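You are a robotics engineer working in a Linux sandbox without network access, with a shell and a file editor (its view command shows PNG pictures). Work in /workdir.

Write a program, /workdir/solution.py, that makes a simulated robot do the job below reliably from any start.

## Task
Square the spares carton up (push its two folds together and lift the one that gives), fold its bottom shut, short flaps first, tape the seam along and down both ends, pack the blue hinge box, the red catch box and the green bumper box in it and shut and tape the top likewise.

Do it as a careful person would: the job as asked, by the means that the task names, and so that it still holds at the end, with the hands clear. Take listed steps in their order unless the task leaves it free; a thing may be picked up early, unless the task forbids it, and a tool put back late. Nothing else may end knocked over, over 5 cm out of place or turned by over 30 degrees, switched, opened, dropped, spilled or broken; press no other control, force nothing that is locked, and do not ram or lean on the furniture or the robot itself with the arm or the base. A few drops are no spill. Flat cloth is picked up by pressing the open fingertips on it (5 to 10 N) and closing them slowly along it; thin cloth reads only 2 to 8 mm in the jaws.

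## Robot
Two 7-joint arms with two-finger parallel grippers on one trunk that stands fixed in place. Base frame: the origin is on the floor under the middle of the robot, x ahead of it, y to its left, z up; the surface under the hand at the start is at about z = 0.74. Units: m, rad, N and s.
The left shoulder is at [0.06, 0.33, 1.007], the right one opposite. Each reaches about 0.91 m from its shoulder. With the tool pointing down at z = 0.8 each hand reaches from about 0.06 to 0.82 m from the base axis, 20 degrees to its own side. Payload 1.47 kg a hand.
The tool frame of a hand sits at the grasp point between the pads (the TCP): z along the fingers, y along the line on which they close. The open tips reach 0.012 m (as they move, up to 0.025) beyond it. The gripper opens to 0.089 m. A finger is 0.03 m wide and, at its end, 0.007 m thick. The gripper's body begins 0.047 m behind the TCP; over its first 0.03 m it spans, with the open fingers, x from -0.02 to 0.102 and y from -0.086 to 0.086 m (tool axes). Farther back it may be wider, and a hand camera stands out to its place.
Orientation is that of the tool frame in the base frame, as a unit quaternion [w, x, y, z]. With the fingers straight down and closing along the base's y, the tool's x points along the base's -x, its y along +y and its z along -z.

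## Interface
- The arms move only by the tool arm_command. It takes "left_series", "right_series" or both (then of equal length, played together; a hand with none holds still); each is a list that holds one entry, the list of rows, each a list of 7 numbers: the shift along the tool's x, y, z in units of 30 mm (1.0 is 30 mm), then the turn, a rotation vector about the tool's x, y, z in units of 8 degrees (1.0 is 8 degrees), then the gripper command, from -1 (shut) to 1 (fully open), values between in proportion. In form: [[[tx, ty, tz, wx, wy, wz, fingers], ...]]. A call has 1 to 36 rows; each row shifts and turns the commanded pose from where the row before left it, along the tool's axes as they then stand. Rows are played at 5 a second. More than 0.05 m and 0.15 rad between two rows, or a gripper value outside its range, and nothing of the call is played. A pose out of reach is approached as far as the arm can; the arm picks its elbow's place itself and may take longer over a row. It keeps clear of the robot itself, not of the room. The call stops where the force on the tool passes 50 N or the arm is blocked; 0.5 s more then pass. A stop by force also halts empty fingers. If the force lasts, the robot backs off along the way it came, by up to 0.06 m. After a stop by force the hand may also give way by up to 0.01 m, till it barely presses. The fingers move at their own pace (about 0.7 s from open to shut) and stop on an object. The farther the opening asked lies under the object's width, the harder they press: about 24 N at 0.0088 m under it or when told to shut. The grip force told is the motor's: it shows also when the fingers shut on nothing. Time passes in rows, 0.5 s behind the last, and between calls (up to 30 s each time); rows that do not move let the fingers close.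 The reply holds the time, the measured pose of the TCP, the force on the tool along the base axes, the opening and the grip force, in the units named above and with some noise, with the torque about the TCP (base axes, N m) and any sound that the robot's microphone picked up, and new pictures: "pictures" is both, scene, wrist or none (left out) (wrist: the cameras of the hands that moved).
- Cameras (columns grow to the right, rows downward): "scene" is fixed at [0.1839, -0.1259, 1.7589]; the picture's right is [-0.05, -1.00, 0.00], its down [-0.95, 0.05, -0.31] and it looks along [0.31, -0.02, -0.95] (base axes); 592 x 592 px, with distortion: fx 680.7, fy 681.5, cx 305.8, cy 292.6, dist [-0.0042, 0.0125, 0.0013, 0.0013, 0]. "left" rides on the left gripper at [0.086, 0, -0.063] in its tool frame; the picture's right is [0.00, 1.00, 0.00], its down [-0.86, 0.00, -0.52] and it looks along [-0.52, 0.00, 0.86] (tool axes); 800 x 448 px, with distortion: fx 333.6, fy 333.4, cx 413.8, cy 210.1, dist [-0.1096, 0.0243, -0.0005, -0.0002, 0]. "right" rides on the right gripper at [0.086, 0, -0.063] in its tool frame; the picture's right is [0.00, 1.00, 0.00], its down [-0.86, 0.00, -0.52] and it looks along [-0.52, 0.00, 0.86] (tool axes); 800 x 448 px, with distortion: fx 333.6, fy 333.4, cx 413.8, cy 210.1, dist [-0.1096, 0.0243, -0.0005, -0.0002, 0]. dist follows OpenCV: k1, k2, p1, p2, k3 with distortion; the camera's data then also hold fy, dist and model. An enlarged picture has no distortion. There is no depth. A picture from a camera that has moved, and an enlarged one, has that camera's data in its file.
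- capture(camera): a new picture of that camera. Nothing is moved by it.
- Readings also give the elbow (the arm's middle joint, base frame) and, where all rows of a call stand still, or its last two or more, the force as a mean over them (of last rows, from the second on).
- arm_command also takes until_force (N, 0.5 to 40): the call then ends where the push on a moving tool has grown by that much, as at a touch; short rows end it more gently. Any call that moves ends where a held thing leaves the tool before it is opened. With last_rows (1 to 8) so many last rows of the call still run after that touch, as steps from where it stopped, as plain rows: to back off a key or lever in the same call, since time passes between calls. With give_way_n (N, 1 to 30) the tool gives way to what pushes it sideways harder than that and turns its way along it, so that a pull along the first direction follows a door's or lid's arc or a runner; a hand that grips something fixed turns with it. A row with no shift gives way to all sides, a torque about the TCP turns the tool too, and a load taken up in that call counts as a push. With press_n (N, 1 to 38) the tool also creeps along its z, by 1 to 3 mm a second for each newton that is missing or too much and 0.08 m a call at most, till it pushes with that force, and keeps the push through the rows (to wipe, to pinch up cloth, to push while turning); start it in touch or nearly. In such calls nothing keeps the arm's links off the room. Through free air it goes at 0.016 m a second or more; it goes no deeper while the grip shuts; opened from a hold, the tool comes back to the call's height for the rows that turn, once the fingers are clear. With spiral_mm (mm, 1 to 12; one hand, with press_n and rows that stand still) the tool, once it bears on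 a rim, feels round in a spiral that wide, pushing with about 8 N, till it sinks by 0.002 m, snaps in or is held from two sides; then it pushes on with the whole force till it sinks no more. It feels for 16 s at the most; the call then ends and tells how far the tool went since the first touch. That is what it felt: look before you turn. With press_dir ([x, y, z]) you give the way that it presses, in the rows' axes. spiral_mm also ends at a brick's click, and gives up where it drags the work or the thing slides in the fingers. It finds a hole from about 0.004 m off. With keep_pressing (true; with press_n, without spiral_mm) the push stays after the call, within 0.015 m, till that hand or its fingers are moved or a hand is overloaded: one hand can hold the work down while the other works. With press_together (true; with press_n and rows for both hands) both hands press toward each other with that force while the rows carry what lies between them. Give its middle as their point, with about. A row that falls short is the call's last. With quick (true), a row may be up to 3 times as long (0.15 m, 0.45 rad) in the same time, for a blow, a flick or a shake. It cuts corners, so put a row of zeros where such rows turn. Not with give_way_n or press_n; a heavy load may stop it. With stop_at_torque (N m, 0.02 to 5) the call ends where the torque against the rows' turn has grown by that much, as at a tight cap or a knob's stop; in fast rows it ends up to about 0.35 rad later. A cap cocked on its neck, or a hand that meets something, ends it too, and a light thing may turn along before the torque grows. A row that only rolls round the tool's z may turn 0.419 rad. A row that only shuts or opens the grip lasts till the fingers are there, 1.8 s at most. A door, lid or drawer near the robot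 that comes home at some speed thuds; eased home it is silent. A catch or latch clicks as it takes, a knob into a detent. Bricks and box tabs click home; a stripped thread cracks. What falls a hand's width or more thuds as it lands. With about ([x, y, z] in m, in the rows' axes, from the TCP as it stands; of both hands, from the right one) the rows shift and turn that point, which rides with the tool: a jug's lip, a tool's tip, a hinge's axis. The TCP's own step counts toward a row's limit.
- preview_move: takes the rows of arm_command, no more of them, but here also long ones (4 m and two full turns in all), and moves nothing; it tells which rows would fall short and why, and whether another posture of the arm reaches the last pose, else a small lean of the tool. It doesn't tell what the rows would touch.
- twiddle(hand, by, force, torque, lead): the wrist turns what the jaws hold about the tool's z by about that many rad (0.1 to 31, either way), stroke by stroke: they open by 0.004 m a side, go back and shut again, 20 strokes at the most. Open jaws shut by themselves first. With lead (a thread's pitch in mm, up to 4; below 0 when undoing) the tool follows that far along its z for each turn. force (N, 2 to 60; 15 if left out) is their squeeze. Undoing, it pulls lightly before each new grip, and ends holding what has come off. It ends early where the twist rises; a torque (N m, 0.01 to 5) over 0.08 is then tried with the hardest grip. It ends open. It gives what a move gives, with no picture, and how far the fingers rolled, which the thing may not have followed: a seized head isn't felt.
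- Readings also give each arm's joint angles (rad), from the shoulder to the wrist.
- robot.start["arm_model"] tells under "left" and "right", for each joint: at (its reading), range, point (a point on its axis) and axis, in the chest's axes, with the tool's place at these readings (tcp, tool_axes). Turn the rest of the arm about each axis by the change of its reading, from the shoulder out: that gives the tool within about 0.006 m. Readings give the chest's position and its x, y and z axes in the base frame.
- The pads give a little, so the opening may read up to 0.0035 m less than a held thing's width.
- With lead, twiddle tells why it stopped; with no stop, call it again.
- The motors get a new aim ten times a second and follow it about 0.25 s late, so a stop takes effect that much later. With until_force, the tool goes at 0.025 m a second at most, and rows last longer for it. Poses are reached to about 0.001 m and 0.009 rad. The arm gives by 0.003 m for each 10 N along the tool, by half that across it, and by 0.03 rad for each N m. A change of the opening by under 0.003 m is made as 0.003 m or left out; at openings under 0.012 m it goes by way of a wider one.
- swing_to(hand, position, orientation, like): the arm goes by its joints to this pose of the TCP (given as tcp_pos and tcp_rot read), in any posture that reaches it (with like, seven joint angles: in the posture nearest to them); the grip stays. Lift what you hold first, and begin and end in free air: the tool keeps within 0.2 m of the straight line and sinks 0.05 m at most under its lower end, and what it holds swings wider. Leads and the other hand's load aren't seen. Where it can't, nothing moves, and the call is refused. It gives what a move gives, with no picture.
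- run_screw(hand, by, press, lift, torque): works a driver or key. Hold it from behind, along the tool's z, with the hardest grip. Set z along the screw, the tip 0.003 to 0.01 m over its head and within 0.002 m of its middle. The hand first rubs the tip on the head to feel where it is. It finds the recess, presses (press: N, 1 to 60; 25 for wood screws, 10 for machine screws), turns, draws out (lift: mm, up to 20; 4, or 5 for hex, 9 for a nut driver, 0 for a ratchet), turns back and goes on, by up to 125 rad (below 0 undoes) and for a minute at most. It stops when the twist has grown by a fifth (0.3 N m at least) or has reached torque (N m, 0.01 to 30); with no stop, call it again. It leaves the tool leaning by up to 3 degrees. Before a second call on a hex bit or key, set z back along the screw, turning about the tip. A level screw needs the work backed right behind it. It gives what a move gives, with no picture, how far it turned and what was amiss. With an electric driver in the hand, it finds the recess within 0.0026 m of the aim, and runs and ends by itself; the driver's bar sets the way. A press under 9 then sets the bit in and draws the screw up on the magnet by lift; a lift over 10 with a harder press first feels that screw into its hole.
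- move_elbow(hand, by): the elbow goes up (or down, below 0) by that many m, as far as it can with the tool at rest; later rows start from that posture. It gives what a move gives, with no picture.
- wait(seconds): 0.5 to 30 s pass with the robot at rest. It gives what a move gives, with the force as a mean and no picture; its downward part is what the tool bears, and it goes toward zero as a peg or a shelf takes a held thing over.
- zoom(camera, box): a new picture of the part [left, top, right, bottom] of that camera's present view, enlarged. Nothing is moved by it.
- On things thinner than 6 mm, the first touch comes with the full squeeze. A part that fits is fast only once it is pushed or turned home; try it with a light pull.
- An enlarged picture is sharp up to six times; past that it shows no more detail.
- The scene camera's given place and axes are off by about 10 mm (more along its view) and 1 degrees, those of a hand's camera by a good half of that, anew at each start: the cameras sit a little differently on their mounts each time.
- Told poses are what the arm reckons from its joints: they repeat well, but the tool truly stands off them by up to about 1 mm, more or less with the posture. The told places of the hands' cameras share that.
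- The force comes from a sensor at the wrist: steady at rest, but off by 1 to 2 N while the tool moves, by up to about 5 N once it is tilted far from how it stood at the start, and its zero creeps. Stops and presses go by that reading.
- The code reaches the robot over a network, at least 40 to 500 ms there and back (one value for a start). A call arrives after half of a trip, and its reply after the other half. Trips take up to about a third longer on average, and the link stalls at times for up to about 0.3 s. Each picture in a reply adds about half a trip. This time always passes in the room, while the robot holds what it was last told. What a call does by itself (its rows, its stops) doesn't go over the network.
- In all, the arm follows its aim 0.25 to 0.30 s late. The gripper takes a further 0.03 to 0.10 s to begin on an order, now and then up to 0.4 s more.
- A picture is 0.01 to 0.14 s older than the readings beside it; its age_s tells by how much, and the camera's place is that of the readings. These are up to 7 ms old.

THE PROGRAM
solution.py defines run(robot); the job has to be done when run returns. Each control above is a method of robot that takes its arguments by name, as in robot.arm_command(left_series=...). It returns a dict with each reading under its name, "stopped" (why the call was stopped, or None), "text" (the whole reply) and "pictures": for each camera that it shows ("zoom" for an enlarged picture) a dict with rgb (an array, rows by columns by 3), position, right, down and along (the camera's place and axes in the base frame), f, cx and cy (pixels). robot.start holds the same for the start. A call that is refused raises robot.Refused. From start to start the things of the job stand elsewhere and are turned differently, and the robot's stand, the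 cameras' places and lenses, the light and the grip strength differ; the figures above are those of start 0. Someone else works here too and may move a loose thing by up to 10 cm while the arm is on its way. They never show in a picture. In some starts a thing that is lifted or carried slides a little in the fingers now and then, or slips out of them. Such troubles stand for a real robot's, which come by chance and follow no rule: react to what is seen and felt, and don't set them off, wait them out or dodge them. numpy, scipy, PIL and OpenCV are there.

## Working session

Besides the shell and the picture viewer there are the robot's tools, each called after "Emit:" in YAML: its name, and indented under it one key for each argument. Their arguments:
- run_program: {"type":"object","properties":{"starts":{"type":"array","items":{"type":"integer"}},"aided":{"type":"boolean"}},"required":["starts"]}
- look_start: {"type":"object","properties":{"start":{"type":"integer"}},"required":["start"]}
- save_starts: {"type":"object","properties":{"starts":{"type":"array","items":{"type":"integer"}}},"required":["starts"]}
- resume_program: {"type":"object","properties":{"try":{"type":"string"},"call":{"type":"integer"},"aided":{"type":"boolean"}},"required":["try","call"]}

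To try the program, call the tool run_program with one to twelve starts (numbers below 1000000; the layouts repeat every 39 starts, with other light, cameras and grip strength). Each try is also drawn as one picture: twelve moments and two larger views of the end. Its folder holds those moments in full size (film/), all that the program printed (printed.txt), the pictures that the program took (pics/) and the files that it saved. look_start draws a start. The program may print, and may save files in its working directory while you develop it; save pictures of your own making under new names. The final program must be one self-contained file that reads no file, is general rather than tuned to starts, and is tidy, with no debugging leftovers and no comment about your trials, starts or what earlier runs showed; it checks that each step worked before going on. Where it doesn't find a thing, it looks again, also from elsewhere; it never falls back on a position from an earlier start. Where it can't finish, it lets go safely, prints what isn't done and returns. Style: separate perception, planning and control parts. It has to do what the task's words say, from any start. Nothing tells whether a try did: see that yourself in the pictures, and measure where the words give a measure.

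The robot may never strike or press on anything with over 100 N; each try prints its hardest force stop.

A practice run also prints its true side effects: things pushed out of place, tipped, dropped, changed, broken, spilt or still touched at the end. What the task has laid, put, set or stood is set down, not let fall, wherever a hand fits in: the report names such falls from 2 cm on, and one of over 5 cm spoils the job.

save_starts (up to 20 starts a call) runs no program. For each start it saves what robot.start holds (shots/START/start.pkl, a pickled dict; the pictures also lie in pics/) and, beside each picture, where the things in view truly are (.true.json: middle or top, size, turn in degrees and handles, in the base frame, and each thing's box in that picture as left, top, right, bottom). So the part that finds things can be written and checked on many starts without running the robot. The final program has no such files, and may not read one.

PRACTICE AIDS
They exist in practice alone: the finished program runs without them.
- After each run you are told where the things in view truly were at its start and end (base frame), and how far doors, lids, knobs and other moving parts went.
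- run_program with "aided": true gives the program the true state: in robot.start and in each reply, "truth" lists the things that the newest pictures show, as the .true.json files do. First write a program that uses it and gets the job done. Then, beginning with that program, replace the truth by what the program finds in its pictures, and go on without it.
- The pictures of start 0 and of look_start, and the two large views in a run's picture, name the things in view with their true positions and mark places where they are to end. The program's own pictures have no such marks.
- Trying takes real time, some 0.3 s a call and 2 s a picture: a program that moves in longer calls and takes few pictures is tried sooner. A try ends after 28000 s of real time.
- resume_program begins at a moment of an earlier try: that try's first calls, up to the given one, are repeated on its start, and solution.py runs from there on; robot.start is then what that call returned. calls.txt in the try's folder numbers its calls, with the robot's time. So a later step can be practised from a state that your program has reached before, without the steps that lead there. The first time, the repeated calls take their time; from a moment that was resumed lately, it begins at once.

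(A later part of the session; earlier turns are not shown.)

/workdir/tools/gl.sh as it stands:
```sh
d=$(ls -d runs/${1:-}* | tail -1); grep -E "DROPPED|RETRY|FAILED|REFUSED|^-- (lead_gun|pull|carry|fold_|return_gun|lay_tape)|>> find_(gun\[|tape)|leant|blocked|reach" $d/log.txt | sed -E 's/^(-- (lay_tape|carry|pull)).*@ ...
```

View /workdir/out/m.png

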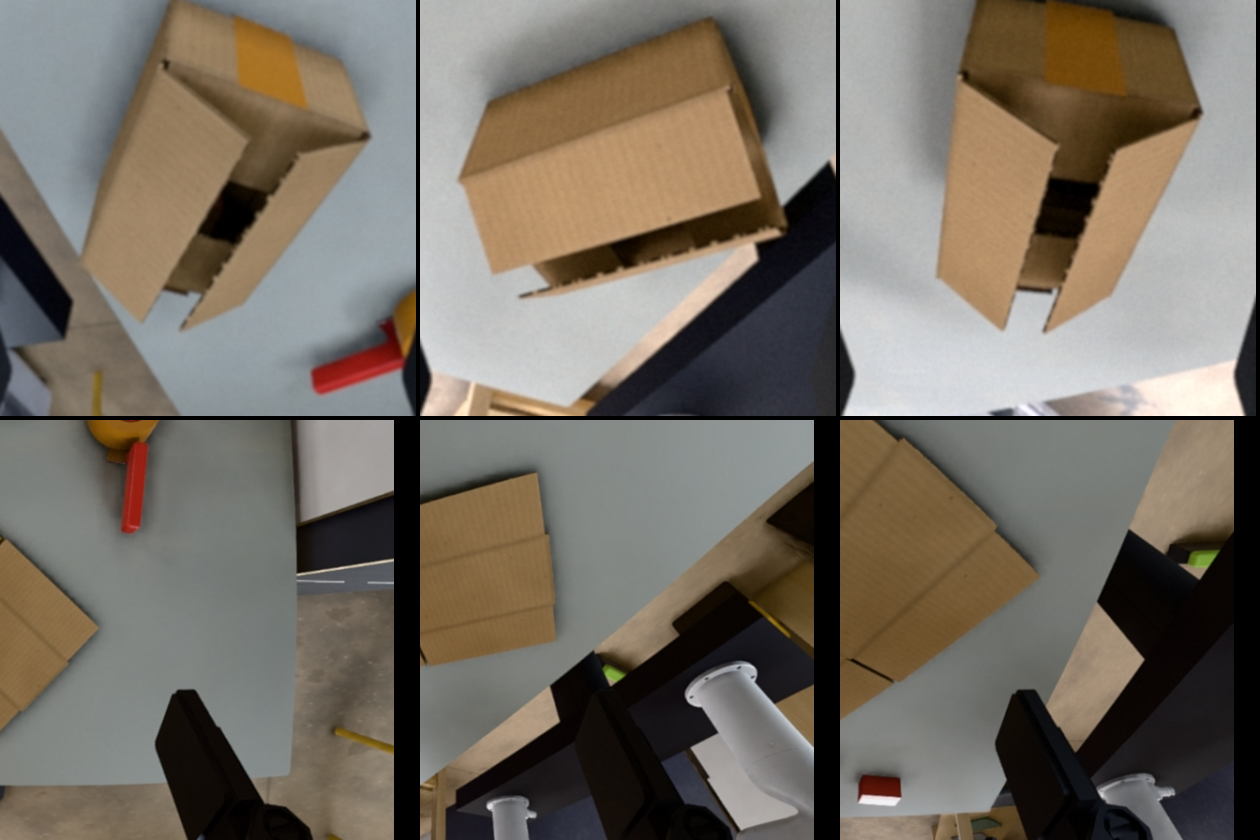

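```bash
cd /workdir; awk '/^-- fold_short_flaps @569/{p=1} p' runs/092_start202/log.txt | head -62 | grep -v "^--" | sed -E 's/ g2[0-9.]*\/[0-9]*//; s/ [0-9.]+s$//' | cut -c1-175 | sed -n '4,56p'; echo; awk '/^-- lay_tape/{n++} n==3' runs/092_start202/log.txt | sed -n 2,20p | grep -v "^--" | sed -E 's/ g2[0-9.]*\/[0-9]*//' | cut -c1-130
```

```text
[573] 1202s x24 |l F(2.5,0.7,4.3) e(4,1,4) |r F(-7.2,-3.7,12.4) e(-6,0,7) r(0.4,0.7,0.1)
[574] 1217s wait |l F(2.6,0.8,4.2) |r F(-6.9,-3.4,12.0)
[575] 1220s x13 |l F(0.1,0.2,0.2) |r F(-0.4,-0.6,-0.2)
[576] 1222s x3 |l F(-0.2,-0.0,-0.3) |r F(-0.6,-1.1,-0.6)
[577] 1225s x12 |l F(-0.1,0.0,-0.2) |r F(0.4,-0.6,-0.2)
  >> find_carton[2] upright (0.4290,-0.1736) h-128.9 a92.5 (-49,84,-51,85,90,92,90,91) s=0.85 ERR (1.3,-0.2) h0.0 a0.1 true(-50,84,-51,85)
[580] 1231s x17 |l F(-0.4,0.0,0.0) |r F(-0.9,0.5,1.5)
[581] 1233s x4 |l F(-0.3,0.0,-0.1) |r F(-1.1,0.6,1.2)
[582] 1236s x13 |l F(-0.3,0.1,0.3) |r F(-0.8,0.7,0.9)
[583] 1244s x35 |l F(-1.2,-3.0,4.1) e(-1,1,3) |r F(-0.4,5.3,3.9) e(-0,2,3)
[584] 1246s x7 |l F(-1.8,-0.2,5.6) e(-1,2,5) |r F(-0.7,3.7,5.4) e(-0,2,4)
[585] 1247s x2 |l F(-1.7,0.0,5.6) |r F(-0.1,1.9,8.3) e(-0,1,4)
[586] 1248s x2 |l F(-1.7,0.4,5.3) |r F(1.9,1.3,14.8) e(-0,1,7)
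[587] 1248s x2 |l F(-1.6,0.4,5.3) |r F(1.4,1.6,13.0) e(-0,1,6)
[588] 1253s x21 |l F(-2.2,-5.1,6.2) e(-1,0,3) |r F(1.5,1.8,12.1)
[589] 1254s x3 |l F(-2.9,-3.5,9.5) e(-1,1,6) |r F(1.4,2.0,12.4)
[590] 1256s x2 |l F(-3.5,-4.1,11.7) e(-1,2,7) |r F(1.2,1.6,12.3)
[591] 1256s x2 |l F(-3.8,-5.9,15.4) e(-1,2,9) |r F(1.2,1.7,12.1)
[592] 1259s x9 |l F(-3.5,-5.8,15.3) |r F(-1.0,0.2,0.9)
[593] 1260s x2 |l F(-2.7,1.1,16.4) e(-1,5,12) r(0.8,-0.2,0.3)
[594] 1261s x2 |l F(-4.3,-3.4,23.2) e(-1,5,14) r(0.9,-0.2,0.3)
[595] 1262s x2 |l F(-2.8,0.4,18.5) e(-1,5,12) r(0.9,-0.2,0.3)
[596] 1263s x3 |l F(-2.8,0.1,18.7) |r F(-1.0,0.1,1.0)
[597] 1267s x17 |l F(-2.8,0.3,18.7) |r F(0.1,-0.4,-0.3)
  >> find_carton[1] upright (0.4321,-0.1786) h-127.2 a90.7 (84,90,53,82,90,92,90,91) s=0.82 ERR (1.8,-0.4) h-0.1 a0.1 true(90,90,53,90)
[599] 1273s x20 |l F(-2.7,0.2,18.7) |r F(-1.0,-1.1,0.6)
[600] 1274s x4 |l F(-2.7,0.1,18.7) |r F(-0.4,-1.6,0.5)
  >> find_gun[1] gun (0.6042,-0.5247,0.7690) h22.5 s=0.93
[602] 1277s x5 |l F(-2.5,0.5,18.6) |r F(-0.5,-1.5,0.7)
[603] 1280s x12 |l F(-2.6,0.3,18.8) |r F(-1.1,-1.1,0.4)
[604] 1281s x3 |l F(-2.5,0.3,18.5) |r F(-1.0,-0.7,3.1)
  >> find_gun_hold[1] pose (-0.0588,-0.0170,0.0056) z(0.735,0.000,-0.678) s=0.96 ERR (0.7,0.3,1.6) r(-0.0,-0.3,-0.0)
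[606] 1284s x8 |l F(-2.6,-0.1,18.6) |r F(-0.6,-1.4,-3.8)
[607] 1288s x20 |l F(-2.4,-0.0,18.7) |r F(-1.4,0.3,-2.6)
  >> find_gun_hold[1] pose (-0.0589,-0.0170,0.0042) z(0.771,0.000,-0.637) s=0.92 ERR (0.4,-0.2,0.8) r(0.0,-0.2,0.0)
[609] 1291s x10 |l F(-2.3,-0.1,18.7) |r F(-1.1,0.5,-2.7)
  >> find_gun_hold[1] pose (-0.0595,-0.0170,0.0039) z(0.770,-0.000,-0.638) s=0.92 ERR (-0.3,0.4,0.9) r(0.0,-0.1,-0.0)
[611] 1294s x10 |l F(-2.2,0.1,18.6) |r F(-0.8,0.8,-3.4)
[612] 1295s x2 |l F(-2.3,0.2,18.6) |r F(-3.0,0.8,-3.3) r(-0.2,0.8,0.1)
[613] 1296s x2 |l F(-2.2,0.2,18.7) |r F(-4.3,0.7,-2.8) r(-0.2,1.4,0.1)
[614] 1297s x2 |l F(-2.1,0.1,18.7) |r F(-6.1,0.6,-3.3) e(-2,-0,0) r(-0.2,1.9,0.2) !! heard: rip
[615] 1300s x9 |l F(-2.2,0.2,18.4) |r F(-6.5,0.3,-3.0) e(-2,0,1) r(-0.4,1.7,0.0) !! heard: rip
[616] 1302s x10 |l F(-2.1,0.1,18.6) |r F(-1.4,0.4,-2.6)
  >> find_gun_hold[1] pose (-0.0597,-0.0170,0.0040) z(0.775,-0.000,-0.632) s=0.91 ERR (0.1,0.5,0.6) r(0.0,0.1,-0.0)
[618] 1304s x8 |l F(-2.1,0.4,18.3) |r F(-0.6,0.0,3.3) e(1,0,2)
[619] 1306s x2 |l F(-2.1,0.6,18.2) |r F(0.2,-0.5,9.2) e(1,1,4)
[620] 1306s x2 |l F(-2.0,0.7,18.2) |r F(0.3,0.2,7.6) e(1,0,3)
[621] 1312s x24 |l F(-2.0,0.5,18.2) |r F(-2.1,0.0,2.0) e(1,0,2) !! heard: snap
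[622] 1313s x2 |l F(-2.1,0.5,18.3) |r F(-0.7,-0.6,5.4) e(1,0,3) r(-0.5,0.9,-0.2)
[623] 1316s x14 |l F(-2.1,0.1,18.7) |r F(-2.0,0.2,3.2) e(1,-1,2) r(-0.6,0.6,-0.3)
[624] 1319s x11 |l F(-2.0,0.5,18.2) |r F(-2.3,0.4,3.9) e(1,-1,1) r(-0.5,0.7,-0.3)

[698] 1448s x10 |l F(-1.8,-0.6,20.5) |r F(-1.4,0.7,-2.5)
  >> find_gun_hold[1] pose (-0.0597,-0.0170,0.0050) z(0.742,-0.000,-0.670) s=0.91 ERR (-0.4,0.0,0.6) r(-0.0,-0.0,-0.0) 0.2s
[700] 1451s x10 |l F(-1.6,0.0,19.9) |r F(-0.6,0.8,-3.3)
[701] 1452s x2 |l F(-1.7,-0.1,20.0) |r F(-2.8,0.9,-2.8)
[702] 1453s x2 |l F(-1.7,-0.2,20.0) |r F(-4.0,1.2,-2.6) e(-1,-1,1) r(-0.2,1.2,0.3)
[703] 1454s x2 |l F(-1.6,-0.2,19.9) |r F(-5.0,0.8,-2.8) e(-3,-1,2) r(-0.3,1.7,0.2) !! heard: rip
[704] 1455s x2 |l F(-1.5,-0.3,20.0) |r F(-6.2,0.7,-2.7) e(-3,-1,1) r(-0.3,2.2,0.2)
[705] 1457s x9 |l F(-1.6,-0.2,20.0) |r F(-6.4,1.0,-2.8) e(-3,-1,1) r(-0.4,1.9,0.2) !! heard: rip
[706] 1460s x10 |l F(-2.4,-0.8,20.3) |r F(-1.1,0.5,-2.4)
  >> find_gun_hold[1] pose (-0.0593,-0.0170,0.0045) z(0.749,-0.000,-0.662) s=0.91 ERR (0.9,1.4,0.3) r(-0.0,-0.5,0.0) 0.2s
[708] 1462s x8 |l F(-2.1,-0.2,20.1) |r F(-1.3,-0.1,-0.2)
[709] 1463s x2 |l F(-2.2,-0.3,20.1) |r F(-0.5,0.7,4.9) e(0,-0,3) !! heard: rip
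[710] 1464s x2 |l F(-2.1,0.0,19.9) |r F(0.1,0.2,7.3) e(0,-0,4)
[711] 1470s x24 |l F(-2.0,-0.0,19.9) |r F(-2.4,0.5,4.4) e(0,-0,2) !! heard: rip, rip, rip
[712] 1473s x14 |l F(-2.0,-0.4,20.2) |r F(-2.5,0.1,2.6) e(0,-1,2) !! heard: rip, rip
[713] 1474s x2 |l F(-1.9,-0.1,19.9) |r F(-1.3,0.1,4.6) e(1,-1,2)
[714] 1477s x11 |l F(-1.9,-0.2,20.1) |r F(-2.3,0.7,4.5) e(0,-1,2) r(0.1,1.0,-0.0) !! heard: rip, rip
```

```bash
cd /workdir; ls; ls prog tools
```

```text
__pycache__
exp
out
pics
prog
prog_ctx10a
prog_ctx11a
prog_ctx4
runs
shots
solution.py
src
start0
tools
prog:
dev.py
p0_base.py
p1_perception.py
p2_planning.py
p3_control.py
p4_job.py

tools:
P.py
V.py
b.sh
bundle.py
car.sh
dl.sh
drop.sh
dry.py
elb.py
ev.py
ev2.py
evb.py
g.py
gdrop.sh
gl.sh
hand.py
inhand.py
k0.py
l.sh
lg.sh
lk.py
lq.sh
ls.sh
m.py
mk.py
odd.py
opt1.py
rect.py
s.sh
slips.py
sm.sh
sub.py
t1.py
t2.py
t3.py
tp.py
tt.py
why.py
```

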